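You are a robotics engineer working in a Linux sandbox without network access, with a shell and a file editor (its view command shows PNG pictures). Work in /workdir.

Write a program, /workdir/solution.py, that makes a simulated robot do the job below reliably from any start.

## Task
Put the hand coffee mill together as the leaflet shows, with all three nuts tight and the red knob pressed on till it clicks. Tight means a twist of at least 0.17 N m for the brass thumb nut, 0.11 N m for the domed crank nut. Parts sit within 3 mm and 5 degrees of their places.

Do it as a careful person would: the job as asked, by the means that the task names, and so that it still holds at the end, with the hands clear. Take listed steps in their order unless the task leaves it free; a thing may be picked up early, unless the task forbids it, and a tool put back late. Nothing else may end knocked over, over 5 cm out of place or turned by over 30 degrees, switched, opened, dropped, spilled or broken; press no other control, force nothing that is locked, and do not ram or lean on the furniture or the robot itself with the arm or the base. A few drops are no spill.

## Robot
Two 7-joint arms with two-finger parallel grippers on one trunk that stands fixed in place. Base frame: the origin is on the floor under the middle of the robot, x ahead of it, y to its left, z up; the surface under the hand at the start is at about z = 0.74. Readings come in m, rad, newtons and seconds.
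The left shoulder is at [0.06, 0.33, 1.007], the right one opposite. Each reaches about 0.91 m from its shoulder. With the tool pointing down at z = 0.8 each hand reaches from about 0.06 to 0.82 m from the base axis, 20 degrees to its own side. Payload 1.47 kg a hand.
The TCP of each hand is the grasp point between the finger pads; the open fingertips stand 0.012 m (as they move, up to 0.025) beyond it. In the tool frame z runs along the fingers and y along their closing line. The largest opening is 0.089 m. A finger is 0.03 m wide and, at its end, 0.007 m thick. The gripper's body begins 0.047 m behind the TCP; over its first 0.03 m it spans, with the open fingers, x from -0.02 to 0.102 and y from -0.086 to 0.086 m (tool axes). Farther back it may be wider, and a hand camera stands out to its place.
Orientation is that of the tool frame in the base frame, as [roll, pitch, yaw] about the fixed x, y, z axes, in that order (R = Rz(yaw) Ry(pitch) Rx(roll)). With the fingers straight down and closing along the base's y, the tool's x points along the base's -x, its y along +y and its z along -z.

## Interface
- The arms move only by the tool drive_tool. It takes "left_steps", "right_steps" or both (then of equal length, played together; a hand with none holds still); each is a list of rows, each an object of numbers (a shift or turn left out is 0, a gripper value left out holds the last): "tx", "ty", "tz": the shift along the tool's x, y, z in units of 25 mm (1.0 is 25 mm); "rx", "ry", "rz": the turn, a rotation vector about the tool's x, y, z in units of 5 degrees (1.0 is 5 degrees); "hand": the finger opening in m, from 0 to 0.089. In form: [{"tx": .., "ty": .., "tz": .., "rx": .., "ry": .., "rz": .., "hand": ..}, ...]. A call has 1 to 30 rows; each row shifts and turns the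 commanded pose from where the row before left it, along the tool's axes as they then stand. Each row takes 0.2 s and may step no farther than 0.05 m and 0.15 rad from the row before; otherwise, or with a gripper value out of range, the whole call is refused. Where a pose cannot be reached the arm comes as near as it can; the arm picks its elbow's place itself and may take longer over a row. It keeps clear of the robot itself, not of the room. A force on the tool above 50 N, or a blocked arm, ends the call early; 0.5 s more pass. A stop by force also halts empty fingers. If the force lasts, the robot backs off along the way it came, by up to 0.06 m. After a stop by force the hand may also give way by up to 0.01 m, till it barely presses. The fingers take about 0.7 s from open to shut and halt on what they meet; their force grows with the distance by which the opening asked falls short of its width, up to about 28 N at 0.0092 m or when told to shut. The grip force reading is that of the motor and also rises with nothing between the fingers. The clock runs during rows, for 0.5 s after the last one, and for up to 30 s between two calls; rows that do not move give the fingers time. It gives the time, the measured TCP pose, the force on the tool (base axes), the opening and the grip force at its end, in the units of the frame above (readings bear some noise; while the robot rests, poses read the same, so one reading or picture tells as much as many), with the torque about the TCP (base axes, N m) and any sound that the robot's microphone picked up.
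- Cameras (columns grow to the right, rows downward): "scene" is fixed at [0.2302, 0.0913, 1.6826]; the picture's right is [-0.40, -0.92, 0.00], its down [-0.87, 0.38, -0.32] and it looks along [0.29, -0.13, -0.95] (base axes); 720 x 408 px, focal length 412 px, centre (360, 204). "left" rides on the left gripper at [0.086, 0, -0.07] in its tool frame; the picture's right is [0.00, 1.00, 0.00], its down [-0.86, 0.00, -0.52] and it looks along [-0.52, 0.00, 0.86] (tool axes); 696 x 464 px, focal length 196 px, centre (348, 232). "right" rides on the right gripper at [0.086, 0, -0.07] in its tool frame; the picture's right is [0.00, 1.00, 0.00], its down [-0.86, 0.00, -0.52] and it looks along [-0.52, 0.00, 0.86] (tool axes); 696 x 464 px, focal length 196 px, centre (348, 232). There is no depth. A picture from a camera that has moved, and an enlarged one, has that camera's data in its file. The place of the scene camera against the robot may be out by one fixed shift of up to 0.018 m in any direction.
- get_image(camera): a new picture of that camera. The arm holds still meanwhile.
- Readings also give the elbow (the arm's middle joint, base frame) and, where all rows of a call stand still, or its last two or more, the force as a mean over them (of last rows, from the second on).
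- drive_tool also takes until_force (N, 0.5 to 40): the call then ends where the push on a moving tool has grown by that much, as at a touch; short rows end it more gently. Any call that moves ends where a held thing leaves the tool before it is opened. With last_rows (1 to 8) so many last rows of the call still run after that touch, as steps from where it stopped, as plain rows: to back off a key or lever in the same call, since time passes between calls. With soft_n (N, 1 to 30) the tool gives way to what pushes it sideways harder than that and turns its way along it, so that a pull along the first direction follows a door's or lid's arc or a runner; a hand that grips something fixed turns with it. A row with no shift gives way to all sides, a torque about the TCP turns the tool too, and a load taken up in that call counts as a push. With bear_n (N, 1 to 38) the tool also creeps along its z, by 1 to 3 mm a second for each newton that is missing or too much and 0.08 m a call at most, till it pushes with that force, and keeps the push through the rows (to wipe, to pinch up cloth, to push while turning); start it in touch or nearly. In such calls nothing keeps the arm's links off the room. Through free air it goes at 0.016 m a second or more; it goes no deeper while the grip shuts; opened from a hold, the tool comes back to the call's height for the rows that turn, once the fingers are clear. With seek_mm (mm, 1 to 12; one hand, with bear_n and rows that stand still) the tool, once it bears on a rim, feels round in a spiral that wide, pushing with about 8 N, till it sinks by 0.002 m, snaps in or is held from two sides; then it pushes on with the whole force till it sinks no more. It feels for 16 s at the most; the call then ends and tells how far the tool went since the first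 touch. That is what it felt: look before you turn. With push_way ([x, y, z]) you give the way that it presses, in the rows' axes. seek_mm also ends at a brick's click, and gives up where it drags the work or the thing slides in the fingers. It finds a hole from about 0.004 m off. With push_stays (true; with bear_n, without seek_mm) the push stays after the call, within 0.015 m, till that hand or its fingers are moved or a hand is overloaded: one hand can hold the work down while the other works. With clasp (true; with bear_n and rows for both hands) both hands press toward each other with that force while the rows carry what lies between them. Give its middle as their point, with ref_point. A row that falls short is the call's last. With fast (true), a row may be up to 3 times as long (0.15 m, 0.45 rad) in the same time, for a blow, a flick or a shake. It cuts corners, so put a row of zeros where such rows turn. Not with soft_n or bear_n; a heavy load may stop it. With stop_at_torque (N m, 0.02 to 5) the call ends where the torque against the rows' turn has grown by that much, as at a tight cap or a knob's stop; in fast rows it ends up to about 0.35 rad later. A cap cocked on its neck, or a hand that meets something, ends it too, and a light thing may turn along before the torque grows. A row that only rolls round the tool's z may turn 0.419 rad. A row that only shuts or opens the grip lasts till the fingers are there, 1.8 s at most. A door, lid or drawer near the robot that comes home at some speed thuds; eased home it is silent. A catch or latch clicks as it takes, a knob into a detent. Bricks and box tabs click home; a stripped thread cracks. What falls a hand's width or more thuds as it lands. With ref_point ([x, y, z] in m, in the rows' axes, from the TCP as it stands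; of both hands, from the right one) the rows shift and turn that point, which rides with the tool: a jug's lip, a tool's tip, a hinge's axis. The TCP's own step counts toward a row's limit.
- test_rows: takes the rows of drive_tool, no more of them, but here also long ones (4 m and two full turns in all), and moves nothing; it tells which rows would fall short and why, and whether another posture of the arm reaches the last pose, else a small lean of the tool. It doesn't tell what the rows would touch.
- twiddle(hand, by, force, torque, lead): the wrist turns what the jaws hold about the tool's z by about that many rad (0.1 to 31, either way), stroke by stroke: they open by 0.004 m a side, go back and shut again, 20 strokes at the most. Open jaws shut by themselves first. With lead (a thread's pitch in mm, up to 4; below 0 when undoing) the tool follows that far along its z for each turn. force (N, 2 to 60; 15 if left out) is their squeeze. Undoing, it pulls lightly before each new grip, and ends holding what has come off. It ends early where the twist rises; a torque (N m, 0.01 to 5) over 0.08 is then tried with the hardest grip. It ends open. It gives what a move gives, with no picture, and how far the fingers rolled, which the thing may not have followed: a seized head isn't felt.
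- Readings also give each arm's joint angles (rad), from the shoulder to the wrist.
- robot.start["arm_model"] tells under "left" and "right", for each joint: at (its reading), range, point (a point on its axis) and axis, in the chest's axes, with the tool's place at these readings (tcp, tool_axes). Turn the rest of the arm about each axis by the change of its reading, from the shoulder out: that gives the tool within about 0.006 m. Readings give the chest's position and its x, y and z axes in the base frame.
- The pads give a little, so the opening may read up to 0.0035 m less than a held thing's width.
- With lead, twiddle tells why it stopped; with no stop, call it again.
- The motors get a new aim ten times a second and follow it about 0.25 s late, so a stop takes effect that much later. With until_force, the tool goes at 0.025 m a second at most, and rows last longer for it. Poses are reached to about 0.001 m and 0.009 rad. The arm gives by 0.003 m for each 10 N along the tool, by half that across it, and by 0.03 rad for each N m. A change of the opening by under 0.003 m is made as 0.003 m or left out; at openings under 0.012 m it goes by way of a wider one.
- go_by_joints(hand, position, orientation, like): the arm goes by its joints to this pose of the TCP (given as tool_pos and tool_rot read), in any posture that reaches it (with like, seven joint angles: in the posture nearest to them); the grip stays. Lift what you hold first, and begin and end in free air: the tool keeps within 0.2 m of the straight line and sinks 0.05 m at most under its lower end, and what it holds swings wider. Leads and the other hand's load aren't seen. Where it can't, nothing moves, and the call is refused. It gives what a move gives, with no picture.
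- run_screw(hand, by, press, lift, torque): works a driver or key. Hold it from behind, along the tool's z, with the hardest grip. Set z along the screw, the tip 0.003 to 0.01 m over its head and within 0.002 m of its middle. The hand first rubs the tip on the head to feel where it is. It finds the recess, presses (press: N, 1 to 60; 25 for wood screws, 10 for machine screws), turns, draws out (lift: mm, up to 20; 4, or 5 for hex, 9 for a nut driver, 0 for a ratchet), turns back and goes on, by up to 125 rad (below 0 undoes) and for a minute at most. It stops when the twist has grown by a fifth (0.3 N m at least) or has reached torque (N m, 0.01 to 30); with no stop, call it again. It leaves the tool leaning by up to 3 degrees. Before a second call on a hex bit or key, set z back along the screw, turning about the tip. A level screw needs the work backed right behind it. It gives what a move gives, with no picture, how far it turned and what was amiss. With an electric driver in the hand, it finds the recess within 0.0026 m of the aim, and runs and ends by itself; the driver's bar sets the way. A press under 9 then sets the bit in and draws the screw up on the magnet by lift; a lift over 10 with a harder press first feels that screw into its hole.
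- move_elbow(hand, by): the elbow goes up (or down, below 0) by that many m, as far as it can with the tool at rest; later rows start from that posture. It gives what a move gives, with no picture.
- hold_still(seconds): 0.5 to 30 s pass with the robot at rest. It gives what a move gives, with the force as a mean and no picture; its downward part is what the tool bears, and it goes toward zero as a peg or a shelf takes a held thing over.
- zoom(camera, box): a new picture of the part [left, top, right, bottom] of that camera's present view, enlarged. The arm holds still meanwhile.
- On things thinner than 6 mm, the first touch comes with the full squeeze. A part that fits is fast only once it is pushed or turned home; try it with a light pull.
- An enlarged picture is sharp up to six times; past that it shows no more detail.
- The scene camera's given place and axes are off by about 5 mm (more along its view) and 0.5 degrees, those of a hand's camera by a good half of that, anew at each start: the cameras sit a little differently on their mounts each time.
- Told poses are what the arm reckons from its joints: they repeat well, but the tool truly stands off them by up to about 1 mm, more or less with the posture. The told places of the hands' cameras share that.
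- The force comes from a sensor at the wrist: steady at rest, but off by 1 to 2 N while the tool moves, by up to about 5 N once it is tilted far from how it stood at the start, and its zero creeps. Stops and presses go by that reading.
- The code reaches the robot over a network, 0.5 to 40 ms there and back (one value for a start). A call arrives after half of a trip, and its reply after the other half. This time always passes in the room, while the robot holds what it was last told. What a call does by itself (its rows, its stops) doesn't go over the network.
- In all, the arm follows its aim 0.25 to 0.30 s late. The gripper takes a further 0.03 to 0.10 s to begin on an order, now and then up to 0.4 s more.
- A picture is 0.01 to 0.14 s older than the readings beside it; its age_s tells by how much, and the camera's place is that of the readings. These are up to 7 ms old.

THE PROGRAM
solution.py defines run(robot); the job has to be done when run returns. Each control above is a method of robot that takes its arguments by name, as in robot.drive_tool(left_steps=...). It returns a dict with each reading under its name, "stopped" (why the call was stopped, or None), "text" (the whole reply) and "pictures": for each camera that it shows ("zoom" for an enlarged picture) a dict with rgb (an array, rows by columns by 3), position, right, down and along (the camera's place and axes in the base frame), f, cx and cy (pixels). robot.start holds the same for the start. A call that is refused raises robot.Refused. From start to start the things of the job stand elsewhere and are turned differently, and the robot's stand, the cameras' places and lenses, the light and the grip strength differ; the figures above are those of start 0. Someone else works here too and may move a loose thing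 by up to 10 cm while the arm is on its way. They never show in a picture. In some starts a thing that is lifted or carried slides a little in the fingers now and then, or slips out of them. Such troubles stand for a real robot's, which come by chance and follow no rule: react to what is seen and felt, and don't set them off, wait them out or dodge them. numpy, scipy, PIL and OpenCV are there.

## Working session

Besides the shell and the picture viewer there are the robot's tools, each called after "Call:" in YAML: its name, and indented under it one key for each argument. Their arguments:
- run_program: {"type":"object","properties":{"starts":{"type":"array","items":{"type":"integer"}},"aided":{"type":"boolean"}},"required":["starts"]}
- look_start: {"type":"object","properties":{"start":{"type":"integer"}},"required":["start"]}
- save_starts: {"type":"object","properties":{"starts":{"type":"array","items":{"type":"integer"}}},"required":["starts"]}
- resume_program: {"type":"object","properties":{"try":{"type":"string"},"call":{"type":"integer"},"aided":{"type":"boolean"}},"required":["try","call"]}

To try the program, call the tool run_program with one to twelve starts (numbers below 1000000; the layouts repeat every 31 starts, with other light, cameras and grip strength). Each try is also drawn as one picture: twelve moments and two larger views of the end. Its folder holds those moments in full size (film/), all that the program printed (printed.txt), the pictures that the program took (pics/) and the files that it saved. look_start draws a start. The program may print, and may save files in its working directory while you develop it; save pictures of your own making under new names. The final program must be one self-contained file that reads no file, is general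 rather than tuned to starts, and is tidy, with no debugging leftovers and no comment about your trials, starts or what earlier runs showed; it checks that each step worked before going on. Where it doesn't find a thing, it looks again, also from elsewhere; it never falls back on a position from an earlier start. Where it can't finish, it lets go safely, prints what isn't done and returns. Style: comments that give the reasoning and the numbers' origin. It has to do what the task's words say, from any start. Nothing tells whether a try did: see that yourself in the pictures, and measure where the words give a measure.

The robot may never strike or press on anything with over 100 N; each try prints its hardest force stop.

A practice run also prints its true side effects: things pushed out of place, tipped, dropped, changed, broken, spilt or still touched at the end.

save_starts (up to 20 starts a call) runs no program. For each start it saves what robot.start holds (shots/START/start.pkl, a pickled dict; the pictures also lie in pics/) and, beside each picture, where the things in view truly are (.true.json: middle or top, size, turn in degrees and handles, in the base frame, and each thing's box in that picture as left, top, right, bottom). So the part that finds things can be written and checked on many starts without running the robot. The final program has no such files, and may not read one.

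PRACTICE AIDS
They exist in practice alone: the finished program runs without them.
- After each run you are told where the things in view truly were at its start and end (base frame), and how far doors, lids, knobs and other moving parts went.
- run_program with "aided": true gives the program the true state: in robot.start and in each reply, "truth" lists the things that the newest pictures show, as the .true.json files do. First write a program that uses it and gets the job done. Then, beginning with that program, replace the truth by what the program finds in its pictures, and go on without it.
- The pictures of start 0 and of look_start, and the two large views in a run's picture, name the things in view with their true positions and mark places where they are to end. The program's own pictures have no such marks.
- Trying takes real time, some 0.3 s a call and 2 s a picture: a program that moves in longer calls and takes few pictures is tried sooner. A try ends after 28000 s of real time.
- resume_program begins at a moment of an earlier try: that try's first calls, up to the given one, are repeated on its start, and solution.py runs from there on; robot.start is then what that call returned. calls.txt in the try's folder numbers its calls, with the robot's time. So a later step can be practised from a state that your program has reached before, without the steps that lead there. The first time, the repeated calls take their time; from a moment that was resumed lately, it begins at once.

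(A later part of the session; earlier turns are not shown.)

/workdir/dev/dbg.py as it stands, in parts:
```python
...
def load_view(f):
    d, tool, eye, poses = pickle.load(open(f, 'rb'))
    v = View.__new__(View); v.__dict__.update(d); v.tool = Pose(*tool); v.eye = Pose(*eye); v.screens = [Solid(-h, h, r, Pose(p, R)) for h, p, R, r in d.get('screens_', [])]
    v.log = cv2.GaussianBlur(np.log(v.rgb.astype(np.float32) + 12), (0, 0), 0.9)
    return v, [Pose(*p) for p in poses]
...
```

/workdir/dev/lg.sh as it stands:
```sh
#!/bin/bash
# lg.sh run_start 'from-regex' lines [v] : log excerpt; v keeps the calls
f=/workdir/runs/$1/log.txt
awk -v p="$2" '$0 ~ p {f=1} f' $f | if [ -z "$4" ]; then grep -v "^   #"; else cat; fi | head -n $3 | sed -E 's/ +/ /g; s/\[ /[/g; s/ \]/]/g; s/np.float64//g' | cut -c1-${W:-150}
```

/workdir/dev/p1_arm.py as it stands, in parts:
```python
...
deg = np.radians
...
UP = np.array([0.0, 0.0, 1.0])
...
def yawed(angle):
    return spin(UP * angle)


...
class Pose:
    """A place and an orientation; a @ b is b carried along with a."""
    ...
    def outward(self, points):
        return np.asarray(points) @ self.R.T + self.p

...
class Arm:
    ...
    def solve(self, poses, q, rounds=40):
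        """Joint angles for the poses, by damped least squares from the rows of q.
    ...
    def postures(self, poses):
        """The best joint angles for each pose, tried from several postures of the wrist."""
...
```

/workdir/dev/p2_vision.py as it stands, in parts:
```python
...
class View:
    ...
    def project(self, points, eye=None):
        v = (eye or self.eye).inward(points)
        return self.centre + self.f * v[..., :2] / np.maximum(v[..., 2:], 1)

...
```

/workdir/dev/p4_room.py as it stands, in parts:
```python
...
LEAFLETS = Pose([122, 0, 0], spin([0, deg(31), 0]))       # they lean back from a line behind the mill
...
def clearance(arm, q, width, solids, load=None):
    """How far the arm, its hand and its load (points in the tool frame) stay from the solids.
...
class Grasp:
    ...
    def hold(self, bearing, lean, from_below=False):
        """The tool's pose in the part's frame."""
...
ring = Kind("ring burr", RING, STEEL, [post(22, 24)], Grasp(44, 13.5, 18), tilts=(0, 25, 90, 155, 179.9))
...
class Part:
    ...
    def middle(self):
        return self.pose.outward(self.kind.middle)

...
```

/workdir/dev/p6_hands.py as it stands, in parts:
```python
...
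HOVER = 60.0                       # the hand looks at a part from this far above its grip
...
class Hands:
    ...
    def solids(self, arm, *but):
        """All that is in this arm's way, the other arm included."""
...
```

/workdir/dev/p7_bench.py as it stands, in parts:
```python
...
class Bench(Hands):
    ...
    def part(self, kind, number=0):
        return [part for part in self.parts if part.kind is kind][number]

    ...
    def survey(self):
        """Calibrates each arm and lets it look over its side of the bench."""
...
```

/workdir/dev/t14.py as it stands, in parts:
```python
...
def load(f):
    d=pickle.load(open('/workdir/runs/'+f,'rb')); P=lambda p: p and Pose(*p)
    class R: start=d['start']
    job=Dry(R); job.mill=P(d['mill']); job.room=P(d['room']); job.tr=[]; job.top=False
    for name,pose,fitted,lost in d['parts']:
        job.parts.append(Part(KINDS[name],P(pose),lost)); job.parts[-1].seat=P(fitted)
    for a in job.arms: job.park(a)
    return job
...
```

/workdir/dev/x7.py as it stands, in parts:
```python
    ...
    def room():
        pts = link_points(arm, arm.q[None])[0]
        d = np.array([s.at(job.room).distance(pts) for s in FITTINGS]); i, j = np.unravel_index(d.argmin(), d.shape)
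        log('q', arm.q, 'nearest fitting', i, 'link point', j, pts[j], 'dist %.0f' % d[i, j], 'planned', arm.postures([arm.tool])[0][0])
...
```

Call:
run_program:
  starts: [187,189,191,193,194,195,196,197,198,199,200,201]
  aided: true

```text
start 187: the program ran to its end; ended at 1177 s after 595 calls; force stops 0; side effects: none; picture: runs/052_start187/film.png
truly, at the start (base frame, m): grounds drawer middle [0.635, 0.197, 0.759], turned -52.0 degrees; ring burr middle [0.558, -0.021, 0.752], turned -24.0 degrees; burr spindle middle [0.794, -0.19, 0.816], turned -91.0 degrees; bean hopper middle [0.688, -0.12, 0.765], turned -45.0 degrees; white bearing bush middle [0.734, -0.252, 0.751], turned 88.0 degrees; wooden hopper cover middle [0.75, 0.156, 0.745], turned 2.0 degrees; brass spacer collar middle [0.518, 0.198, 0.745], turned -58.0 degrees; crank arm middle [0.516, -0.114, 0.753], turned 172.0 degrees; brass thumb nut middle [0.557, 0.095, 0.749], turned 163.0 degrees; brass thumb nut middle [0.444, 0.104, 0.749], turned 95.0 degrees; domed crank nut middle [0.428, -0.14, 0.751], turned 12.0 degrees; red crank knob middle [0.545, -0.232, 0.754], turned 80.0 degrees; black handwheel middle [0.548, 0.298, 0.746], turned -90.0 degrees; black handwheel middle [0.624, 0.298, 0.746], turned -90.0 degrees; blue index cap middle [0.512, 0.478, 0.747], turned -90.0 degrees; black handwheel middle [0.7, 0.298, 0.746], turned -90.0 degrees
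truly, at the end (base frame, m): grounds drawer middle [0.685, 0.016, 0.771], turned -90.0 degrees; ring burr middle [0.715, 0.014, 0.825], turned -3.0 degrees; burr spindle middle [0.716, 0.015, 0.86], turned -94.0 degrees; bean hopper middle [0.716, 0.014, 0.85], turned -90.0 degrees; white bearing bush middle [0.716, 0.015, 0.877], turned 126.0 degrees; wooden hopper cover middle [0.716, 0.014, 0.88], turned 23.0 degrees; brass spacer collar middle [0.716, 0.015, 0.894], turned -105.0 degrees; crank arm middle [0.716, -0.024, 0.911], turned -90.0 degrees; brass thumb nut middle [0.667, 0.064, 0.84], turned 65.0 degrees; brass thumb nut middle [0.765, -0.034, 0.841], turned 52.0 degrees; domed crank nut middle [0.716, 0.015, 0.922], turned 60.0 degrees; red crank knob middle [0.715, -0.066, 0.926], turned -138.0 degrees; white stone filter middle [0.453, -0.482, 0.757], turned -90.0 degrees; steel knurled nut middle [0.453, -0.548, 0.749], turned -90.0 degrees; coffee carafe middle [0.538, -0.482, 0.776], turned -90.0 degrees; blue index cap middle [0.512, 0.478, 0.747], turned -90.0 degrees
lead the drawer into its slot: the ring burr slipped out of the fingers
the mill is put together

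start 189: the program ran to its end; ended at 1187 s after 572 calls; force stops 0; side effects: none; picture: runs/052_start189/film.png
truly, at the start (base frame, m): grounds drawer middle [0.55, 0.219, 0.759], turned -12.0 degrees; ring burr middle [0.504, -0.05, 0.752], turned 135.0 degrees; burr spindle middle [0.743, -0.14, 0.816], turned -90.0 degrees; bean hopper middle [0.638, -0.07, 0.765], turned -45.0 degrees; white bearing bush middle [0.404, -0.063, 0.751], turned -179.0 degrees; wooden hopper cover middle [0.707, 0.197, 0.745], turned -82.0 degrees; brass spacer collar middle [0.672, 0.266, 0.745], turned 8.0 degrees; crank arm middle [0.468, 0.113, 0.753], turned -84.0 degrees; brass thumb nut middle [0.414, 0.037, 0.749], turned 74.0 degrees; brass thumb nut middle [0.372, 0.144, 0.749], turned -28.0 degrees; domed crank nut middle [0.461, 0.011, 0.751], turned -92.0 degrees; red crank knob middle [0.336, -0.103, 0.754], turned 156.0 degrees; black handwheel middle [0.498, 0.348, 0.746], turned -90.0 degrees; black handwheel middle [0.574, 0.348, 0.746], turned -90.0 degrees; blue index cap middle [0.462, 0.528, 0.747], turned -90.0 degrees; black handwheel middle [0.65, 0.348, 0.746], turned -90.0 degrees
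truly, at the end (base frame, m): grounds drawer middle [0.636, 0.063, 0.771], turned -92.0 degrees; ring burr middle [0.668, 0.063, 0.825], turned -115.0 degrees; burr spindle middle [0.667, 0.063, 0.86], turned -94.0 degrees; bean hopper middle [0.667, 0.062, 0.85], turned -91.0 degrees; white bearing bush middle [0.668, 0.062, 0.877], turned -1.0 degrees; wooden hopper cover middle [0.668, 0.062, 0.88], turned -43.0 degrees; brass spacer collar middle [0.667, 0.062, 0.894], turned -67.0 degrees; crank arm middle [0.667, 0.024, 0.911], turned -90.0 degrees; brass thumb nut middle [0.62, 0.113, 0.84], turned 88.0 degrees; brass thumb nut middle [0.714, 0.012, 0.841], turned -149.0 degrees; domed crank nut middle [0.668, 0.063, 0.922], turned 99.0 degrees; red crank knob middle [0.667, -0.018, 0.926], turned 165.0 degrees; white stone filter middle [0.403, -0.432, 0.757], turned -90.0 degrees; steel knurled nut middle [0.403, -0.498, 0.749], turned -90.0 degrees; coffee carafe middle [0.488, -0.432, 0.776], turned -90.0 degrees; peg block middle [0.293, -0.577, 0.756], turned -90.0 degrees
put the bush on: the bush is not between the fingers
the mill is put together

start 191: the program ran to its end; ended at 285 s after 116 calls; force stops 0; side effects: none; picture: runs/052_start191/film.png
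truly, at the start (base frame, m): grounds drawer middle [0.586, 0.12, 0.759], turned -90.0 degrees; ring burr middle [0.855, -0.297, 0.752], turned 124.0 degrees; burr spindle middle [0.672, -0.284, 0.816], turned -92.0 degrees; bean hopper middle [0.618, -0.173, 0.765], turned -63.0 degrees; white bearing bush middle [0.487, -0.06, 0.751], turned 142.0 degrees; wooden hopper cover middle [0.717, 0.11, 0.745], turned 27.0 degrees; brass spacer collar middle [0.475, -0.267, 0.745], turned 68.0 degrees; crank arm middle [0.618, 0.19, 0.753], turned 5.0 degrees; brass thumb nut middle [0.412, 0.025, 0.749], turned -64.0 degrees; brass thumb nut middle [0.461, 0.127, 0.749], turned 73.0 degrees; domed crank nut middle [0.378, -0.275, 0.751], turned -40.0 degrees; red crank knob middle [0.496, 0.046, 0.754], turned 156.0 degrees; black handwheel middle [0.498, 0.248, 0.746], turned -90.0 degrees; drip tower stand middle [0.533, -0.395, 0.854], turned -90.0 degrees; black handwheel middle [0.574, 0.248, 0.746], turned -90.0 degrees; spindle rest middle [0.672, -0.284, 0.753], turned -92.0 degrees
truly, at the end (base frame, m): grounds drawer middle [0.637, -0.035, 0.771], turned -90.0 degrees; ring burr middle [0.855, -0.297, 0.752], turned 124.0 degrees; burr spindle middle [0.672, -0.284, 0.816], turned -92.0 degrees; bean hopper middle [0.618, -0.173, 0.765], turned -63.0 degrees; white bearing bush middle [0.394, -0.052, 0.751], turned -46.0 degrees; wooden hopper cover middle [0.717, 0.11, 0.745], turned 27.0 degrees; brass spacer collar middle [0.475, -0.267, 0.745], turned 68.0 degrees; crank arm middle [0.618, 0.19, 0.753], turned 5.0 degrees; brass thumb nut middle [0.412, 0.025, 0.749], turned -64.0 degrees; brass thumb nut middle [0.461, 0.127, 0.749], turned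 73.0 degrees; domed crank nut middle [0.378, -0.275, 0.751], turned -40.0 degrees; red crank knob middle [0.496, 0.046, 0.754], turned 156.0 degrees; blue index cap middle [0.462, 0.428, 0.747], turned -90.0 degrees; white stone filter middle [0.403, -0.532, 0.757], turned -90.0 degrees; red index cap middle [0.462, 0.488, 0.747], turned -90.0 degrees; coffee carafe middle [0.488, -0.532, 0.776], turned -90.0 degrees
put the ring burr in: no hand has room at [ 862. -299.  793.]
put the ring burr in: no hand has room at [ 862. -299.  793.]
put the ring burr in: no hand has room at [ 862. -299.  793.]
put the ring burr in: no hand has room at [ 862. -299.  793.]
put the ring burr in: no hand has room at [ 862. -299.  793.]
put the ring burr in: no hand has room at [ 862. -299.  793.]
put the ring burr in: no hand has room at [ 862. -299.  793.]
not done: put the ring burr in; stand the spindle in; put the hopper on; tighten the first thumb nut; tighten the second thumb nut; put the bush on; put the cover on; put the collar on; put the crank on; tighten the domed nut; press the knob on; turn the crank to its place

start 193: the program ran to its end; ended at 1175 s after 591 calls; force stops 0; side effects: none; picture: runs/052_start193/film.png
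truly, at the start (base frame, m): grounds drawer middle [0.625, 0.053, 0.759], turned -101.0 degrees; ring burr middle [0.55, -0.261, 0.752], turned -106.0 degrees; burr spindle middle [0.793, -0.34, 0.816], turned -90.0 degrees; bean hopper middle [0.654, -0.288, 0.765], turned -35.0 degrees; white bearing bush middle [0.899, -0.394, 0.751], turned 7.0 degrees; wooden hopper cover middle [0.758, 0.024, 0.745], turned -61.0 degrees; brass spacer collar middle [0.504, -0.172, 0.745], turned 24.0 degrees; crank arm middle [0.563, -0.082, 0.753], turned -41.0 degrees; brass thumb nut middle [0.477, -0.263, 0.749], turned 5.0 degrees; brass thumb nut middle [0.527, 0.057, 0.749], turned -14.0 degrees; domed crank nut middle [0.427, -0.165, 0.751], turned 24.0 degrees; red crank knob middle [0.478, -0.373, 0.754], turned 116.0 degrees; black handwheel middle [0.548, 0.148, 0.746], turned -90.0 degrees; black handwheel middle [0.624, 0.148, 0.746], turned -90.0 degrees; coffee mill box middle [0.71, -0.135, 0.791], turned -90.0 degrees; blue index cap middle [0.512, 0.328, 0.747], turned -90.0 degrees
truly, at the end (base frame, m): grounds drawer middle [0.686, -0.135, 0.771], turned -91.0 degrees; ring burr middle [0.716, -0.136, 0.825], turned 60.0 degrees; burr spindle middle [0.716, -0.136, 0.86], turned -94.0 degrees; bean hopper middle [0.716, -0.136, 0.85], turned -91.0 degrees; white bearing bush middle [0.716, -0.136, 0.877], turned 55.0 degrees; wooden hopper cover middle [0.716, -0.137, 0.88], turned -82.0 degrees; brass spacer collar middle [0.716, -0.136, 0.894], turned 146.0 degrees; crank arm middle [0.715, -0.175, 0.911], turned -91.0 degrees; brass thumb nut middle [0.669, -0.086, 0.84], turned -27.0 degrees; brass thumb nut middle [0.765, -0.186, 0.841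], turned 43.0 degrees; domed crank nut middle [0.716, -0.136, 0.922], turned -157.0 degrees; red crank knob middle [0.715, -0.217, 0.926], turned 175.0 degrees; red index cap middle [0.512, 0.388, 0.747], turned -90.0 degrees; green index cap middle [0.512, 0.448, 0.747], turned -90.0 degrees; blue index cap middle [0.512, 0.328, 0.747], turned -90.0 degrees; white stone filter middle [0.453, -0.632, 0.757], turned -90.0 degrees
put the ring burr in: the ring burr slipped out of the fingers
the mill is put together

start 194: the program ran to its end; ended at 1227 s after 595 calls; force stops 0; side effects: none; picture: runs/052_start194/film.png
truly, at the start (base frame, m): grounds drawer middle [0.438, 0.151, 0.759], turned 82.0 degrees; ring burr middle [0.435, -0.283, 0.752], turned -89.0 degrees; burr spindle middle [0.743, -0.24, 0.816], turned -90.0 degrees; bean hopper middle [0.638, -0.17, 0.765], turned -45.0 degrees; white bearing bush middle [0.51, -0.141, 0.751], turned 168.0 degrees; wooden hopper cover middle [0.717, 0.099, 0.745], turned -23.0 degrees; brass spacer collar middle [0.632, 0.104, 0.745], turned -70.0 degrees; crank arm middle [0.497, 0.056, 0.753], turned -16.0 degrees; brass thumb nut middle [0.347, -0.127, 0.749], turned -77.0 degrees; brass thumb nut middle [0.499, -0.085, 0.749], turned 64.0 degrees; domed crank nut middle [0.658, -0.298, 0.751], turned 56.0 degrees; red crank knob middle [0.435, -0.085, 0.754], turned -69.0 degrees; drip tower stand middle [0.533, -0.395, 0.854], turned -90.0 degrees; black handwheel middle [0.498, 0.248, 0.746], turned -90.0 degrees; black handwheel middle [0.574, 0.248, 0.746], turned -90.0 degrees; coffee carafe middle [0.488, -0.532, 0.776], turned -90.0 degrees
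truly, at the end (base frame, m): grounds drawer middle [0.635, -0.035, 0.771], turned -90.0 degrees; ring burr middle [0.666, -0.034, 0.825], turned 61.0 degrees; burr spindle middle [0.666, -0.034, 0.86], turned -94.0 degrees; bean hopper middle [0.666, -0.034, 0.85], turned -90.0 degrees; white bearing bush middle [0.666, -0.034, 0.877], turned -169.0 degrees; wooden hopper cover middle [0.666, -0.034, 0.88], turned 4.0 degrees; brass spacer collar middle [0.666, -0.034, 0.894], turned -63.0 degrees; crank arm middle [0.666, -0.073, 0.911], turned -90.0 degrees; brass thumb nut middle [0.617, 0.015, 0.84], turned -162.0 degrees; brass thumb nut middle [0.715, -0.084, 0.841], turned 1.0 degrees; domed crank nut middle [0.666, -0.034, 0.922], turned 142.0 degrees; red crank knob middle [0.666, -0.115, 0.926], turned -165.0 degrees; blue index cap middle [0.462, 0.428, 0.747], turned -90.0 degrees; white stone filter middle [0.403, -0.532, 0.757], turned -90.0 degrees; red index cap middle [0.462, 0.488, 0.747], turned -90.0 degrees; coffee carafe middle [0.488, -0.532, 0.776], turned -90.0 degrees
put the hopper on: the hopper is not where it was
the mill is put together

start 195: the program ran to its end; ended at 1143 s after 580 calls; force stops 0; side effects: none; picture: runs/052_start195/film.png
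truly, at the start (base frame, m): grounds drawer middle [0.621, 0.127, 0.759], turned 73.0 degrees; ring burr middle [0.563, -0.247, 0.752], turned -91.0 degrees; burr spindle middle [0.716, -0.279, 0.816], turned -91.0 degrees; bean hopper middle [0.638, -0.17, 0.765], turned -45.0 degrees; white bearing bush middle [0.399, -0.172, 0.751], turned 8.0 degrees; wooden hopper cover middle [0.732, 0.144, 0.745], turned -179.0 degrees; brass spacer collar middle [0.525, 0.159, 0.745], turned -95.0 degrees; crank arm middle [0.419, 0.154, 0.753], turned 144.0 degrees; brass thumb nut middle [0.505, 0.086, 0.749], turned -100.0 degrees; brass thumb nut middle [0.469, -0.106, 0.749], turned -154.0 degrees; domed crank nut middle [0.39, -0.271, 0.751], turned 1.0 degrees; red crank knob middle [0.48, -0.023, 0.754], turned 172.0 degrees; black handwheel middle [0.498, 0.248, 0.746], turned -90.0 degrees; black handwheel middle [0.574, 0.248, 0.746], turned -90.0 degrees; blue index cap middle [0.462, 0.428, 0.747], turned -90.0 degrees
truly, at the end (base frame, m): grounds drawer middle [0.636, -0.036, 0.771], turned -91.0 degrees; ring burr middle [0.666, -0.037, 0.825], turned -78.0 degrees; burr spindle middle [0.667, -0.037, 0.86], turned -94.0 degrees; bean hopper middle [0.667, -0.037, 0.85], turned -91.0 degrees; white bearing bush middle [0.667, -0.037, 0.877], turned -27.0 degrees; wooden hopper cover middle [0.667, -0.037, 0.88], turned 161.0 degrees; brass spacer collar middle [0.667, -0.037, 0.894], turned -95.0 degrees; crank arm middle [0.666, -0.076, 0.911], turned -91.0 degrees; brass thumb nut middle [0.619, 0.013, 0.84], turned 63.0 degrees; brass thumb nut middle [0.715, -0.087, 0.841], turned 27.0 degrees; domed crank nut middle [0.667, -0.037, 0.922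], turned 118.0 degrees; red crank knob middle [0.666, -0.118, 0.926], turned 172.0 degrees; blue index cap middle [0.462, 0.428, 0.747], turned -90.0 degrees; white stone filter middle [0.403, -0.532, 0.757], turned -90.0 degrees; red index cap middle [0.462, 0.488, 0.747], turned -90.0 degrees; coffee carafe middle [0.488, -0.532, 0.776], turned -90.0 degrees
the mill is put together

start 196: the program ran to its end; ended at 1114 s after 556 calls; force stops 0; side effects: none; picture: runs/052_start196/film.png
truly, at the start (base frame, m): grounds drawer middle [0.72, 0.184, 0.759], turned 176.0 degrees; ring burr middle [0.583, -0.177, 0.752], turned -88.0 degrees; burr spindle middle [0.788, -0.237, 0.816], turned -79.0 degrees; bean hopper middle [0.688, -0.12, 0.765], turned -45.0 degrees; white bearing bush middle [0.677, -0.234, 0.751], turned 108.0 degrees; wooden hopper cover middle [0.561, 0.216, 0.745], turned -126.0 degrees; brass spacer collar middle [0.433, -0.01, 0.745], turned 30.0 degrees; crank arm middle [0.541, 0.1, 0.753], turned -78.0 degrees; brass thumb nut middle [0.556, -0.097, 0.749], turned -63.0 degrees; brass thumb nut middle [0.591, 0.003, 0.749], turned 78.0 degrees; domed crank nut middle [0.527, -0.19, 0.751], turned 175.0 degrees; red crank knob middle [0.439, 0.11, 0.754], turned 144.0 degrees; black handwheel middle [0.548, 0.298, 0.746], turned -90.0 degrees; black handwheel middle [0.624, 0.298, 0.746], turned -90.0 degrees; drip tower stand middle [0.583, -0.345, 0.854], turned -90.0 degrees; black handwheel middle [0.7, 0.298, 0.746], turned -90.0 degrees
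truly, at the end (base frame, m): grounds drawer middle [0.686, 0.013, 0.771], turned -91.0 degrees; ring burr middle [0.717, 0.013, 0.825], turned -104.0 degrees; burr spindle middle [0.717, 0.014, 0.86], turned -94.0 degrees; bean hopper middle [0.717, 0.013, 0.85], turned -91.0 degrees; white bearing bush middle [0.716, 0.013, 0.877], turned 169.0 degrees; wooden hopper cover middle [0.717, 0.013, 0.88], turned -154.0 degrees; brass spacer collar middle [0.717, 0.013, 0.894], turned -149.0 degrees; crank arm middle [0.715, -0.025, 0.911], turned -91.0 degrees; brass thumb nut middle [0.765, -0.037, 0.841], turned -18.0 degrees; brass thumb nut middle [0.669, 0.064, 0.84], turned -47.0 degrees; domed crank nut middle [0.716, 0.014, 0.922], turned 137.0 degrees; red crank knob middle [0.714, -0.067, 0.926], turned -170.0 degrees; white stone filter middle [0.453, -0.482, 0.757], turned -90.0 degrees; steel knurled nut middle [0.453, -0.548, 0.749], turned -90.0 degrees; coffee carafe middle [0.538, -0.482, 0.776], turned -90.0 degrees; blue index cap middle [0.512, 0.478, 0.747], turned -90.0 degrees
the mill is put together

start 197: the program ran to its end; ended at 1000 s after 502 calls; force stops 0; side effects: none; picture: runs/052_start197/film.png
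truly, at the start (base frame, m): grounds drawer middle [0.661, 0.149, 0.759], turned -53.0 degrees; ring burr middle [0.45, 0.005, 0.752], turned 15.0 degrees; burr spindle middle [0.81, -0.278, 0.816], turned -98.0 degrees; bean hopper middle [0.688, -0.17, 0.765], turned -45.0 degrees; white bearing bush middle [0.57, -0.279, 0.751], turned 112.0 degrees; wooden hopper cover middle [0.788, 0.144, 0.745], turned -96.0 degrees; brass spacer collar middle [0.574, -0.005, 0.745], turned -99.0 degrees; crank arm middle [0.482, -0.112, 0.753], turned -71.0 degrees; brass thumb nut middle [0.511, 0.08, 0.749], turned -107.0 degrees; brass thumb nut middle [0.521, 0.138, 0.749], turned -88.0 degrees; domed crank nut middle [0.477, 0.157, 0.751], turned 62.0 degrees; red crank knob middle [0.535, -0.223, 0.754], turned 91.0 degrees; black handwheel middle [0.548, 0.248, 0.746], turned -90.0 degrees; drip tower stand middle [0.583, -0.395, 0.854], turned -90.0 degrees; black handwheel middle [0.624, 0.248, 0.746], turned -90.0 degrees; coffee mill box middle [0.71, -0.035, 0.791], turned -90.0 degrees
truly, at the end (base frame, m): grounds drawer middle [0.685, -0.034, 0.771], turned -90.0 degrees; ring burr middle [0.715, -0.035, 0.825], turned 171.0 degrees; burr spindle middle [0.715, -0.034, 0.86], turned -94.0 degrees; bean hopper middle [0.715, -0.034, 0.85], turned -91.0 degrees; white bearing bush middle [0.715, -0.034, 0.877], turned 111.0 degrees; wooden hopper cover middle [0.715, -0.034, 0.88], turned -108.0 degrees; brass spacer collar middle [0.715, -0.034, 0.894], turned -159.0 degrees; crank arm middle [0.715, -0.073, 0.911], turned -91.0 degrees; brass thumb nut middle [0.764, -0.084, 0.841], turned -146.0 degrees; brass thumb nut middle [0.667, 0.015, 0.84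], turned -90.0 degrees; domed crank nut middle [0.715, -0.034, 0.922], turned -31.0 degrees; red crank knob middle [0.714, -0.115, 0.926], turned -169.0 degrees; white stone filter middle [0.453, -0.532, 0.757], turned -90.0 degrees; blue index cap middle [0.512, 0.428, 0.747], turned -90.0 degrees; red index cap middle [0.512, 0.488, 0.747], turned -90.0 degrees; coffee carafe middle [0.538, -0.532, 0.776], turned -90.0 degrees
the mill is put together

start 198: the program ran to its end; ended at 1633 s after 703 calls; force stops 0; side effects: none; picture: runs/052_start198/film.png
truly, at the start (base frame, m): grounds drawer middle [0.624, 0.115, 0.759], turned -78.0 degrees; ring burr middle [0.712, -0.301, 0.752], turned -10.0 degrees; burr spindle middle [0.793, -0.24, 0.816], turned -90.0 degrees; bean hopper middle [0.688, -0.17, 0.765], turned -45.0 degrees; white bearing bush middle [0.454, -0.133, 0.751], turned -158.0 degrees; wooden hopper cover middle [0.739, 0.095, 0.745], turned 11.0 degrees; brass spacer collar middle [0.522, -0.248, 0.745], turned 14.0 degrees; crank arm middle [0.396, 0.026, 0.753], turned 40.0 degrees; brass thumb nut middle [0.504, -0.067, 0.749], turned -141.0 degrees; brass thumb nut middle [0.457, 0.132, 0.749], turned 21.0 degrees; domed crank nut middle [0.461, -0.24, 0.751], turned -158.0 degrees; red crank knob middle [0.523, 0.11, 0.754], turned -91.0 degrees; drip tower stand middle [0.583, -0.395, 0.854], turned -90.0 degrees; black handwheel middle [0.548, 0.248, 0.746], turned -90.0 degrees; white stone filter middle [0.453, -0.532, 0.757], turned -90.0 degrees; coffee carafe middle [0.538, -0.532, 0.776], turned -90.0 degrees
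truly, at the end (base frame, m): grounds drawer middle [0.686, -0.035, 0.771], turned -91.0 degrees; ring burr middle [0.717, -0.036, 0.825], turned 71.0 degrees; burr spindle middle [0.717, -0.036, 0.86], turned -94.0 degrees; bean hopper middle [0.717, -0.036, 0.85], turned -91.0 degrees; white bearing bush middle [0.717, -0.036, 0.877], turned 150.0 degrees; wooden hopper cover middle [0.718, -0.036, 0.88], turned 48.0 degrees; brass spacer collar middle [0.717, -0.036, 0.894], turned 40.0 degrees; crank arm middle [0.717, -0.075, 0.911], turned -90.0 degrees; brass thumb nut middle [0.669, 0.014, 0.84], turned -160.0 degrees; brass thumb nut middle [0.764, -0.086, 0.841], turned -15.0 degrees; domed crank nut middle [0.717, -0.036, 0.922], turned -17.0 degrees; red crank knob middle [0.717, -0.117, 0.926], turned -167.0 degrees; white stone filter middle [0.453, -0.532, 0.757], turned -90.0 degrees; blue index cap middle [0.512, 0.428, 0.747], turned -90.0 degrees; red index cap middle [0.512, 0.488, 0.747], turned -90.0 degrees; coffee carafe middle [0.538, -0.532, 0.776], turned -90.0 degrees
lead the drawer into its slot: the drawer is not where it was
lead the drawer into its slot: the fingers did not close on the drawer
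lead the drawer into its slot: the drawer slipped out of the fingers
tighten the second thumb nut: the thumb nut slipped out of the fingers
the mill is put together

start 199: the program ran to its end; ended at 1059 s after 532 calls; force stops 0; side effects: none; picture: runs/052_start199/film.png
truly, at the start (base frame, m): grounds drawer middle [0.545, 0.143, 0.759], turned 137.0 degrees; ring burr middle [0.503, -0.18, 0.752], turned 143.0 degrees; burr spindle middle [0.742, -0.288, 0.816], turned -76.0 degrees; bean hopper middle [0.638, -0.17, 0.765], turned -45.0 degrees; white bearing bush middle [0.517, -0.242, 0.751], turned -103.0 degrees; wooden hopper cover middle [0.726, 0.099, 0.745], turned -162.0 degrees; brass spacer collar middle [0.497, -0.06, 0.745], turned 113.0 degrees; crank arm middle [0.395, -0.073, 0.753], turned -118.0 degrees; brass thumb nut middle [0.653, 0.181, 0.749], turned -123.0 degrees; brass thumb nut middle [0.379, 0.206, 0.749], turned 22.0 degrees; domed crank nut middle [0.446, -0.262, 0.751], turned -44.0 degrees; red crank knob middle [0.398, 0.092, 0.754], turned 155.0 degrees; black handwheel middle [0.498, 0.248, 0.746], turned -90.0 degrees; black handwheel middle [0.574, 0.248, 0.746], turned -90.0 degrees; black handwheel middle [0.65, 0.248, 0.746], turned -90.0 degrees; blue index cap middle [0.462, 0.428, 0.747], turned -90.0 degrees
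truly, at the end (base frame, m): grounds drawer middle [0.636, -0.036, 0.771], turned -91.0 degrees; ring burr middle [0.667, -0.038, 0.825], turned -179.0 degrees; burr spindle middle [0.668, -0.037, 0.86], turned -94.0 degrees; bean hopper middle [0.668, -0.037, 0.85], turned 89.0 degrees; white bearing bush middle [0.668, -0.038, 0.877], turned -79.0 degrees; wooden hopper cover middle [0.668, -0.038, 0.88], turned -134.0 degrees; brass spacer collar middle [0.668, -0.038, 0.894], turned 61.0 degrees; crank arm middle [0.668, -0.077, 0.911], turned -90.0 degrees; brass thumb nut middle [0.619, 0.013, 0.84], turned 98.0 degrees; brass thumb nut middle [0.715, -0.087, 0.841], turned -17.0 degrees; domed crank nut middle [0.668, -0.038, 0.922], turned 71.0 degrees; red crank knob middle [0.668, -0.119, 0.925], turned -168.0 degrees; blue index cap middle [0.462, 0.428, 0.747], turned -90.0 degrees; white stone filter middle [0.403, -0.532, 0.757], turned -90.0 degrees; red index cap middle [0.462, 0.488, 0.747], turned -90.0 degrees; coffee carafe middle [0.488, -0.532, 0.776], turned -90.0 degrees
put the hopper on: the hopper is not where it was
the mill is put together

start 200: the program ran to its end; ended at 1122 s after 557 calls; force stops 0; side effects: none; picture: runs/052_start200/film.png
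truly, at the start (base frame, m): grounds drawer middle [0.611, 0.123, 0.759], turned -134.0 degrees; ring burr middle [0.417, -0.11, 0.752], turned -102.0 degrees; burr spindle middle [0.793, -0.24, 0.816], turned -90.0 degrees; bean hopper middle [0.688, -0.17, 0.765], turned -45.0 degrees; white bearing bush middle [0.517, -0.083, 0.751], turned -93.0 degrees; wooden hopper cover middle [0.494, 0.179, 0.745], turned 0.0 degrees; brass spacer collar middle [0.753, 0.128, 0.745], turned -65.0 degrees; crank arm middle [0.454, 0.012, 0.753], turned 141.0 degrees; brass thumb nut middle [0.732, 0.181, 0.749], turned -91.0 degrees; brass thumb nut middle [0.583, 0.007, 0.749], turned -158.0 degrees; domed crank nut middle [0.572, -0.273, 0.751], turned 30.0 degrees; red crank knob middle [0.518, -0.152, 0.754], turned 175.0 degrees; black handwheel middle [0.548, 0.248, 0.746], turned -90.0 degrees; black handwheel middle [0.624, 0.248, 0.746], turned -90.0 degrees; drip tower stand middle [0.583, -0.395, 0.854], turned -90.0 degrees; blue index cap middle [0.512, 0.428, 0.747], turned -90.0 degrees
truly, at the end (base frame, m): grounds drawer middle [0.685, -0.035, 0.771], turned -90.0 degrees; ring burr middle [0.716, -0.035, 0.825], turned 32.0 degrees; burr spindle middle [0.716, -0.034, 0.86], turned -94.0 degrees; bean hopper middle [0.715, -0.035, 0.85], turned -90.0 degrees; white bearing bush middle [0.715, -0.034, 0.877], turned -100.0 degrees; wooden hopper cover middle [0.716, -0.035, 0.88], turned -51.0 degrees; brass spacer collar middle [0.715, -0.035, 0.894], turned -100.0 degrees; crank arm middle [0.715, -0.074, 0.911], turned -90.0 degrees; brass thumb nut middle [0.667, 0.015, 0.84], turned 155.0 degrees; brass thumb nut middle [0.765, -0.084, 0.841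], turned -104.0 degrees; domed crank nut middle [0.716, -0.034, 0.922], turned 26.0 degrees; red crank knob middle [0.715, -0.115, 0.926], turned -169.0 degrees; white stone filter middle [0.453, -0.532, 0.757], turned -90.0 degrees; blue index cap middle [0.512, 0.428, 0.747], turned -90.0 degrees; red index cap middle [0.512, 0.488, 0.747], turned -90.0 degrees; coffee carafe middle [0.538, -0.532, 0.776], turned -90.0 degrees
lead the drawer into its slot: the bush is not between the fingers
the mill is put together

start 201: the program ran to its end; ended at 1094 s after 544 calls; force stops 0; side effects: none; picture: runs/052_start201/film.png
truly, at the start (base frame, m): grounds drawer middle [0.637, 0.239, 0.759], turned 10.0 degrees; ring burr middle [0.389, -0.077, 0.752], turned 22.0 degrees; burr spindle middle [0.744, -0.161, 0.816], turned -88.0 degrees; bean hopper middle [0.63, -0.11, 0.765], turned -16.0 degrees; white bearing bush middle [0.399, 0.024, 0.751], turned 119.0 degrees; wooden hopper cover middle [0.745, 0.268, 0.745], turned -92.0 degrees; brass spacer collar middle [0.761, -0.05, 0.745], turned 2.0 degrees; crank arm middle [0.428, 0.226, 0.753], turned -173.0 degrees; brass thumb nut middle [0.503, -0.026, 0.749], turned 178.0 degrees; brass thumb nut middle [0.501, 0.103, 0.749], turned 51.0 degrees; domed crank nut middle [0.526, 0.168, 0.751], turned -135.0 degrees; red crank knob middle [0.466, 0.165, 0.754], turned 45.0 degrees; black handwheel middle [0.498, 0.348, 0.746], turned -90.0 degrees; drip tower stand middle [0.533, -0.295, 0.854], turned -90.0 degrees; black handwheel middle [0.574, 0.348, 0.746], turned -90.0 degrees; coffee mill box middle [0.66, 0.065, 0.791], turned -90.0 degrees
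truly, at the end (base frame, m): grounds drawer middle [0.636, 0.064, 0.771], turned -90.0 degrees; ring burr middle [0.667, 0.065, 0.825], turned 165.0 degrees; burr spindle middle [0.667, 0.065, 0.86], turned -93.0 degrees; bean hopper middle [0.667, 0.066, 0.85], turned -90.0 degrees; white bearing bush middle [0.667, 0.065, 0.877], turned -123.0 degrees; wooden hopper cover middle [0.667, 0.065, 0.88], turned -77.0 degrees; brass spacer collar middle [0.667, 0.065, 0.894], turned -17.0 degrees; crank arm middle [0.668, 0.026, 0.911], turned -88.0 degrees; brass thumb nut middle [0.716, 0.015, 0.841], turned -129.0 degrees; brass thumb nut middle [0.619, 0.114, 0.84], turned -169.0 degrees; domed crank nut middle [0.667, 0.065, 0.922], turned -132.0 degrees; red crank knob middle [0.669, -0.016, 0.926], turned 165.0 degrees; white stone filter middle [0.403, -0.432, 0.757], turned -90.0 degrees; steel knurled nut middle [0.403, -0.498, 0.749], turned -90.0 degrees; coffee carafe middle [0.488, -0.432, 0.776], turned -90.0 degrees; peg block middle [0.293, -0.577, 0.756], turned -90.0 degrees
put the ring burr in: the ring burr is not between the fingers
the mill is put together
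```

```bash
cd /workdir; W=170 dev/lg.sh 052_start191 '^camera' 60 | grep -vE '^(parallax|found)' | head -50; grep -H -E '^plan ring' runs/*_start{36,67,98,129,160}/log.txt 2>/dev/null | cut -c1-120; grep -H -E '^found ring' runs/*_start{36,67,98,129,160,191}/log.txt 2>/dev/null | cut -c1-150; ls runs/052_start191/*.pkl
```

```text
camera right [87.04 -3.84 -68.95] [6.99 -2.24 3.54] sup 0.73
mill? [667.1 -34.79 740.] 0.5 match 0.71 sup 0.52
camera [89.21 -5.15 -70.67] [4.89 8.21 3.57] error 0.96
camera left [84.47 2.62 -66.68] [0.42 3.56 -2.57] sup 0.81
camera [88.05 2.86 -68.19] [-11.49 2.21 -2.55] error 0.79
== lead the drawer into its slot call 39 clock 79.3 real 304 cpu 49
plan bush 3.7 ('left', 24, 30, 8)
look bush [487.14 -59.5 740.] [-0.04 2.13 0.] -0.0 sup 0.97 colour 0.69 [0.97 0.97 0.97]
look bush [487.48 -59.69 740.] [0.34 -0.19 0.] -0.0 sup 0.94 colour 0.48 [0.94 0.92]
 T white bearing bush [486. -59. 811.] 142.0 [24. 24. 23.]
gauge bush [-0.34 0.03 0.11] [-0. -0. -0.] sup [0.87 0.89 0.89 0.72] 
REFUSED it found no way there; nothing moved
 T white bearing bush [410. -33. 802.] -29.0 [24. 24. 23.]
 T white bearing bush [394. -52. 811.] -46.0 [24. 24. 23.]
 T white bearing bush [394. -52. 762.] -46.0 [24. 24. 23.]
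 T white bearing bush [394. -52. 752.] -46.0 [24. 24. 23.]
plan drawer 4.6 ('right', 65, 30, 0)
look drawer [555.17 119.46 740.] [-2.59 0.23 0.] -0.0 sup 0.72 colour 0.89 [0.72 0.72 0.73 0.44 0.42 0.53]
look drawer [555.07 119.68 740.] [-0.1 0.23 0.] 0.0 sup 0.74 colour 0.89 [0.74 0.74]
 T grounds drawer [587. 119. 819.] -90.0 [65. 111. 39.]
gauge drawer [-0.52 -0.01 -0.29] [0. 0.72 2.48] sup [0.81 0.81 0.73 0.68] 
 T grounds drawer [511. -55. 973.] -90.0 [65. 111. 39.]
 T grounds drawer [539. -36. 862.] -90.0 [65. 111. 39.]
gauge drawer [0.01 0.02 0.02] [0. -0.42 0.17] sup [0.82 0.82 0.8 0.72] 
mill [669.34 -34.95 740.] [0.79 0.23 -0.] 0.1 sup 0.84
 T grounds drawer [539. -35. 843.] -90.0 [65. 111. 39.]
 T grounds drawer [540. -35. 780.] -90.0 [65. 111. 39.]
 T grounds drawer [540. -35. 772.] -90.0 [65. 111. 39.]
plate -0.9760821744744135 [0.1 0. 0.8]
 T grounds drawer [543. -36. 772.] -90.0 [65. 111. 39.]
 T grounds drawer [594. -36. 772.] -90.0 [65. 111. 39.]
insert drawer 0 [0. 0. 0.] 0 short 19.9 [0.1 1. 0.7] lag [-0. 0.02 -0.19] off [0. -0.38 -0.21]
== push the drawer home call 78 clock 156.9 real 444 cpu 60
 T grounds drawer [621. -35. 771.] -90.0 [65. 111. 39.]
 T grounds drawer [637. -35. 771.] -90.0 [65. 111. 39.]
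mill [668.68 -35.26 740.] [-0.66 -0.31 -0.] 0.1 sup 0.82
drawer [-71.04 0.65 33.13]
== put the ring burr in call 88 clock 181.8 real 479 cpu 62
plan ring burr inf None
plan ring burr inf None
runs/039_start36/log.txt:plan ring burr inf None
runs/039_start36/log.txt:plan ring burr inf None
runs/039_start36/log.txt:plan ring burr 13.8 ('right', 52, -8)
runs/039_start36/log.txt:plan ring burr 7.4 ('left', 30, 105)
runs/041_start36/log.txt:plan ring burr inf None
runs/041_start36/log.txt:plan ring burr inf None
runs/041_start36/log.txt:plan ring burr 13.6 ('right', 52, -8)
runs/041_start36/log.txt:plan ring burr 13.6 ('right', 52, -8)
runs/041_start36/log.txt:plan ring burr 7.4 ('left', 30, 105)
runs/046_start98/log.txt:plan ring burr 18.1 ('right', 42, -8)
runs/051_start160/log.txt:plan ring burr 15.0 ('right', 44, 42, -7)
runs/039_start36/log.txt:found ring burr [ 856.55 -298.67  740.  ] [0.51 0.34 0.28] 0.5068909665542679
runs/041_start36/log.txt:found ring burr [ 856.98 -298.66  740.  ] [0.49 0.32 0.28] 0.4934960568155081
runs/046_start98/log.txt:found ring burr [ 856.69 -296.4   740.  ] [0.51 0.35 0.28] 0.5100934339263669
runs/051_start160/log.txt:found ring burr [ 853.17 -298.29  740.  ] [0.46 0.28 0.27] 0.4645754165684446
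runs/052_start191/log.txt:found ring burr [ 857.06 -299.31  740.  ] [0.46 0.29 0.27] 0.4603217722762106
runs/052_start191/state_0.pkl
runs/052_start191/state_101.pkl
runs/052_start191/state_105.pkl
runs/052_start191/state_109.pkl
runs/052_start191/state_113.pkl
runs/052_start191/state_39.pkl
runs/052_start191/state_78.pkl
runs/052_start191/state_88.pkl
runs/052_start191/state_93.pkl
runs/052_start191/state_97.pkl
```

View /workdir/runs/052_start191/film.png

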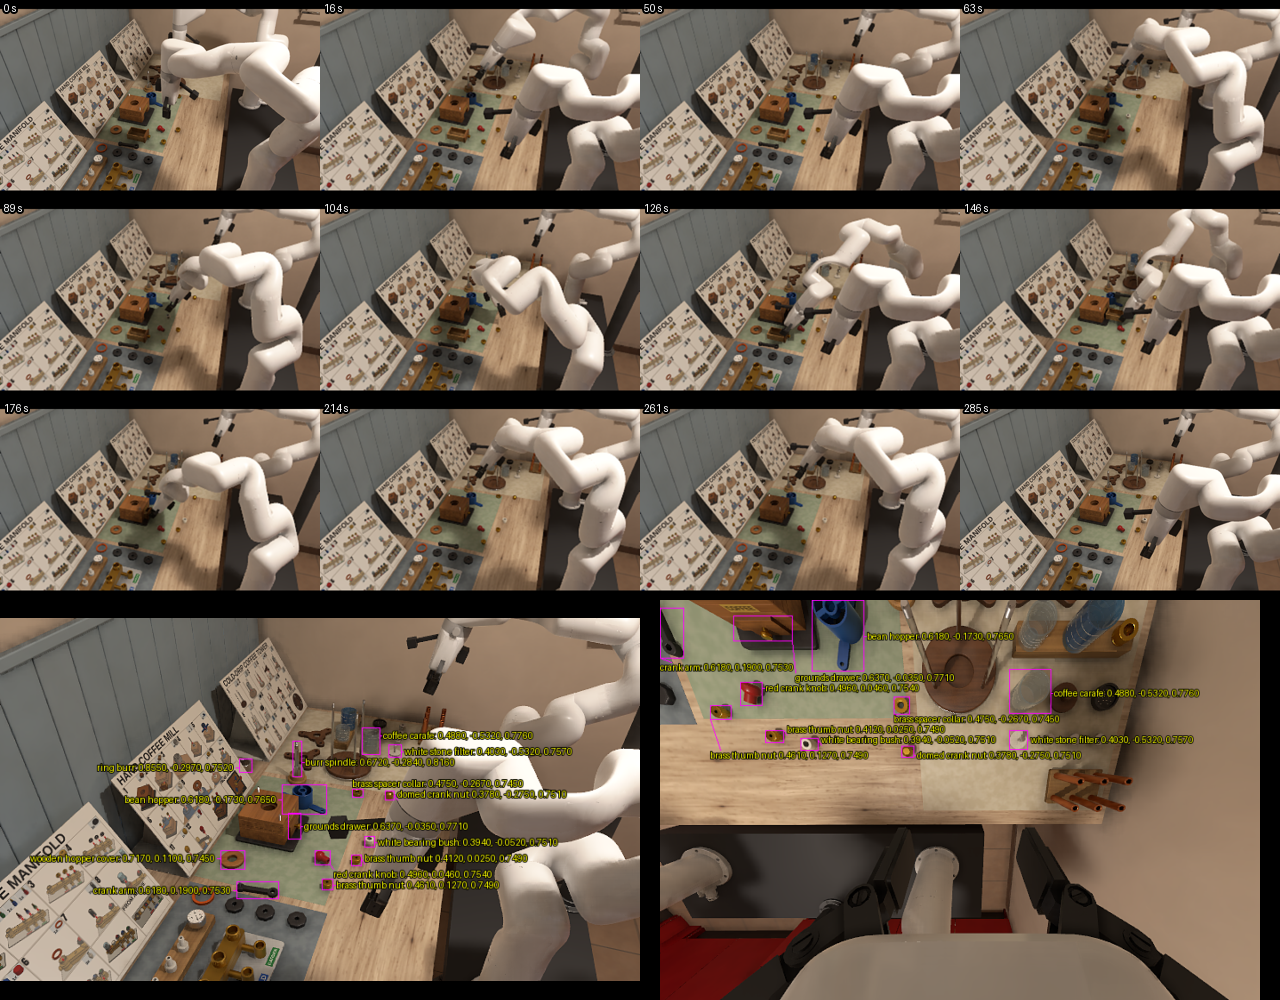

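```bash
cd /workdir/dev; cat > t15.py <<'EOF'
from t14 import *
job=load('052_start191/state_88.pkl'); p=job.part(ring); arm=job.arms[1]; g=ring.grasps[0]
print(job.room.p, np.degrees(job.room.yaw), p.pose.p, [(o.kind.name,o.middle.round()) for o in job.parts if np.linalg.norm(o.middle-p.middle)<300])
S=job.solids(arm,p)
for lean in (30,36,42,47,52,56,60,66):
    row=[]
    for b in (-30,-22,-15,-11,-8,-4,0,4,8,15,22):
        t=Pose(p.pose.p,yawed(deg(b)))@g.hold(0,deg(lean)); q,m=arm.postures([t]); q2,m2=arm.solve([t+HOVER*UP],q,16)
        cs=[min(clearance(arm,q+k*(q2-q),g.opening,[s])[0] for k in (0,.15,.4,1)) for s in S]
        row.append('%3d/%3d[%2d]'%(min(m[0],m2[0])*1000,min(cs),np.argmin(cs)))
    print(lean,' '.join(row))
for k,s in enumerate(S): print(k,s.pose.p.round(),s.half.round(),end='; ')
EOF
python3 t15.py
```

```text
[667.1  -34.79 740.  ] 0.5351068678293333 [ 857.06 -299.31  740.  ] [('ring burr', array([ 857., -299.,  752.])), ('hopper', array([ 620., -175.,  765.])), ("spindle's rest", array([ 672., -292.,  753.])), ('spindle', array([ 672., -292.,  816.]))]
30  57/-13[ 2]  66/ -9[ 2]  71/ -5[ 2]  73/ -4[ 2]  75/ -3[ 1]  76/ -4[ 1]  77/ -8[ 1]  77/-12[ 1]  76/-14[ 1]  73/-17[ 1]  69/-23[ 1]
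36  70/-15[ 2]  78/-11[ 2]  83/ -6[ 2]  87/ -4[ 2]  89/ -2[ 1]  91/ -3[ 1]  93/ -4[ 1]  93/ -7[ 1]  91/-11[ 1]  87/-15[ 1]  81/-20[ 1]
42  76/-15[ 2]  80/-10[ 2]  90/ -6[ 2]  94/ -4[ 2]  92/ -1[ 1]  89/ -3[ 1]  90/ -4[ 1]  90/ -8[ 5]  90/-20[ 5]  95/-32[ 5]  85/-33[ 5]
47  75/-16[ 2]  87/-11[ 2]  83/ -6[ 2]  82/ -2[45]  85/ -5[45]  83/ -8[45]  82/ -8[ 6]  82/-17[ 6]  83/-21[ 6]  82/-20[ 5]  92/-52[ 5]
52  72/-17[ 2]  88/-11[ 2]  82/ -8[45]  72/-17[45]  68/-22[45]  70/-26[45]  75/-26[45]  76/-26[ 6]  70/-36[ 5]  71/-58[ 5]  93/-49[ 5]
56  74/-18[ 2]  92/-10[ 2]  56/-15[45]  45/-26[45]  50/-33[45]  77/-40[45]  75/-40[45]  75/-34[ 6]  77/-47[ 6]  45/-44[ 5]  67/-41[ 5]
60  65/-19[ 2]  68/-12[25]  52/-16[45]  38/-29[45]  52/-38[45]  67/-51[45]  79/-50[45]  79/-38[45]  68/-51[ 6]  39/-43[ 5]  57/-16[ 1]
66  83/-20[ 2]  74/-12[ 2]  43/-25[25]  57/-28[45]  67/-37[45]  78/-48[45]  85/-47[45]  85/-36[45]  79/-53[ 6]  58/-49[ 5]  68/-27[ 5]
0 [ 170.  410. 1330.] [270. 150. 350.]; 1 [ 947. -592.  829.] [ 85. 240. 155.]; 2 [942. -15. 829.] [ 85. 208. 155.]; 3 [937. 504. 829.] [ 85. 224. 155.]; 4 [ 535. -396.  752.] [76. 76. 12.]; 5 [ 593. -395.  858.] [  8.   8. 118.]; 6 [ 507. -347.  858.] [  8.   8. 118.]; 7 [ 508. -446.  858.] [  8.   8. 118.]; 8 [ 688. -402.  747.] [36. 36.  7.]; 9 [ 737. -401.  747.] [24. 24.  7.]; 10 [ 663. -361.  747.] [24. 24.  7.]; 11 [ 664. -443.  747.] [24. 24.  7.]; 12 [ 528. -661.  830.] [255. 175.  90.]; 13 [493. 248. 747.] [23. 23.  6.]; 14 [569. 248. 747.] [23. 23.  6.]; 15 [645. 249. 747.] [23. 23.  6.]; 16 [729. 245. 745.] [28. 28.  5.]; 17 [602. 510. 773.] [170. 215.  32.]; 18 [659. -35. 746.] [84. 76.  6.]; 19 [669. -35. 782.] [63. 63. 42.]; 20 [620.  14. 792.] [ 3.  3. 52.]; 21 [718. -84. 791.] [ 3.  3. 52.]; 22 [650. -35. 768.] [44. 28. 16.]; 23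 [602. -35. 771.] [ 4. 33. 19.]; 24 [590. -35. 771.] [8. 8. 8.]; 25 [ 620. -175.  765.] [30. 30. 25.]; 26 [ 620. -175.  743.] [81. 10.  3.]; 27 [461. 128. 744.] [8. 8. 4.]; 28 [461. 128. 753.] [12. 12.  6.]; 29 [413.  25. 744.] [8. 8. 4.]; 30 [413.  25. 753.] [12. 12.  6.]; 31 [392. -52. 745.] [8. 8. 4.]; 32 [392. -52. 756.] [12. 12.  8.]; 33 [717. 110. 746.] [30. 30.  6.]; 34 [ 476. -270.  745.] [16. 16.  5.]; 35 [579. 186. 745.] [12. 12.  5.]; 36 [618. 190. 745.] [40.  6.  5.]; 37 [658. 193. 745.] [10. 10.  5.]; 38 [658. 193. 753.] [ 3.  3. 14.]; 39 [ 379. -278.  742.] [9. 9. 2.]; 40 [ 379. -278.  754.] [12. 12.  9.]; 41 [497.  46. 753.] [14. 14. 19.]; 42 [ 672. -292.  746.] [30. 30.  6.]; 43 [ 672. -292.  753.] [22. 22. 13.]; 44 [ 672. -292.  773.] [14. 14. 21.]; 45 [ 672. -292.  816.] [ 6.  6. 64.]; 
```

```bash
cd /workdir/dev; ls ../runs/052_start191/ov | head -30 | tr '\n' ' '; ls ../runs/051_start160/ov | sed -n 1,45p | tr '\n' ' '; grep -n -E '^(plan|look) ring' ../runs/051_start160/log.txt | cut -c1-120; cat > t16.py <<'EOF'
from off import *
room=Pose([669,-35,740])
ims=[]
for f in sorted(glob.glob('/workdir/runs/052_start191/ov/*survey.pkl'))[:1]+sorted(glob.glob('/workdir/runs/052_start191/ov/*wide.pkl'))[:1]:
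    v,_=load_view(f); im=cv2.convertScaleAbs(v.rgb[...,::-1],alpha=1.3)
    for y in (-319,-191,226,312):
        P=(room@LEAFLETS).outward([[0,y,z] for z in np.arange(0,311,10)])
        for u in v.project(P): cv2.circle(im,(int(u[0]*16),int(u[1]*16)),20,(0,0,255),-1,cv2.LINE_AA,4)
    ims.append(im)
print([i.shape for i in ims]); cv2.imwrite('/tmp/m1.png',np.hstack(ims))
EOF
python3 t16.py
```

```text
001_wide.jpg 001_wide.pkl 002_mill.jpg 002_mill.pkl 003_par.jpg 003_par.pkl 004_par.jpg 004_par.pkl 005_par.jpg 005_par.pkl 006_par.jpg 006_par.pkl 007_survey.jpg 007_survey.pkl 008_survey.jpg 008_survey.pkl 009_par.jpg 009_par.pkl 010_par.jpg 010_par.pkl 011_par.jpg 011_par.pkl 012_par.jpg 012_par.pkl 013_survey.jpg 013_survey.pkl 014_survey.jpg 014_survey.pkl 015_look.jpg 015_look.pkl 001_wide.jpg 001_wide.pkl 002_mill.jpg 002_mill.pkl 003_par.jpg 003_par.pkl 004_par.jpg 004_par.pkl 005_par.jpg 005_par.pkl 006_par.jpg 006_par.pkl 007_survey.jpg 007_survey.pkl 008_survey.jpg 008_survey.pkl 009_par.jpg 009_par.pkl 010_par.jpg 010_par.pkl 011_par.jpg 011_par.pkl 012_par.jpg 012_par.pkl 013_survey.jpg 013_survey.pkl 014_survey.jpg 014_survey.pkl 015_look.jpg 015_look.pkl 016_look.jpg 016_look.pkl 017_held.jpg 017_held.pkl 018_look.jpg 018_look.pkl 019_look.jpg 019_look.pkl 020_held.jpg 020_held.pkl 021_held.jpg 021_held.pkl 022_mill.jpg 022_mill.pkl 023_mill.jpg 131:plan ring burr 15.0 ('right', 44, 42, -7)
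135:look ring burr [ 854.53 -298.29  740.  ] [ 1.36  0.   -0.  ] -0.0 sup 0.74 colour 0.96 [0.74 0.74 0.74]
138:look ring burr [ 854.68 -297.92  740.  ] [ 0.16  0.37 -0.  ] 0.0 sup 0.73 colour 0.96 [0.73 0.73]
[(464, 696, 3), (464, 696, 3)]
```

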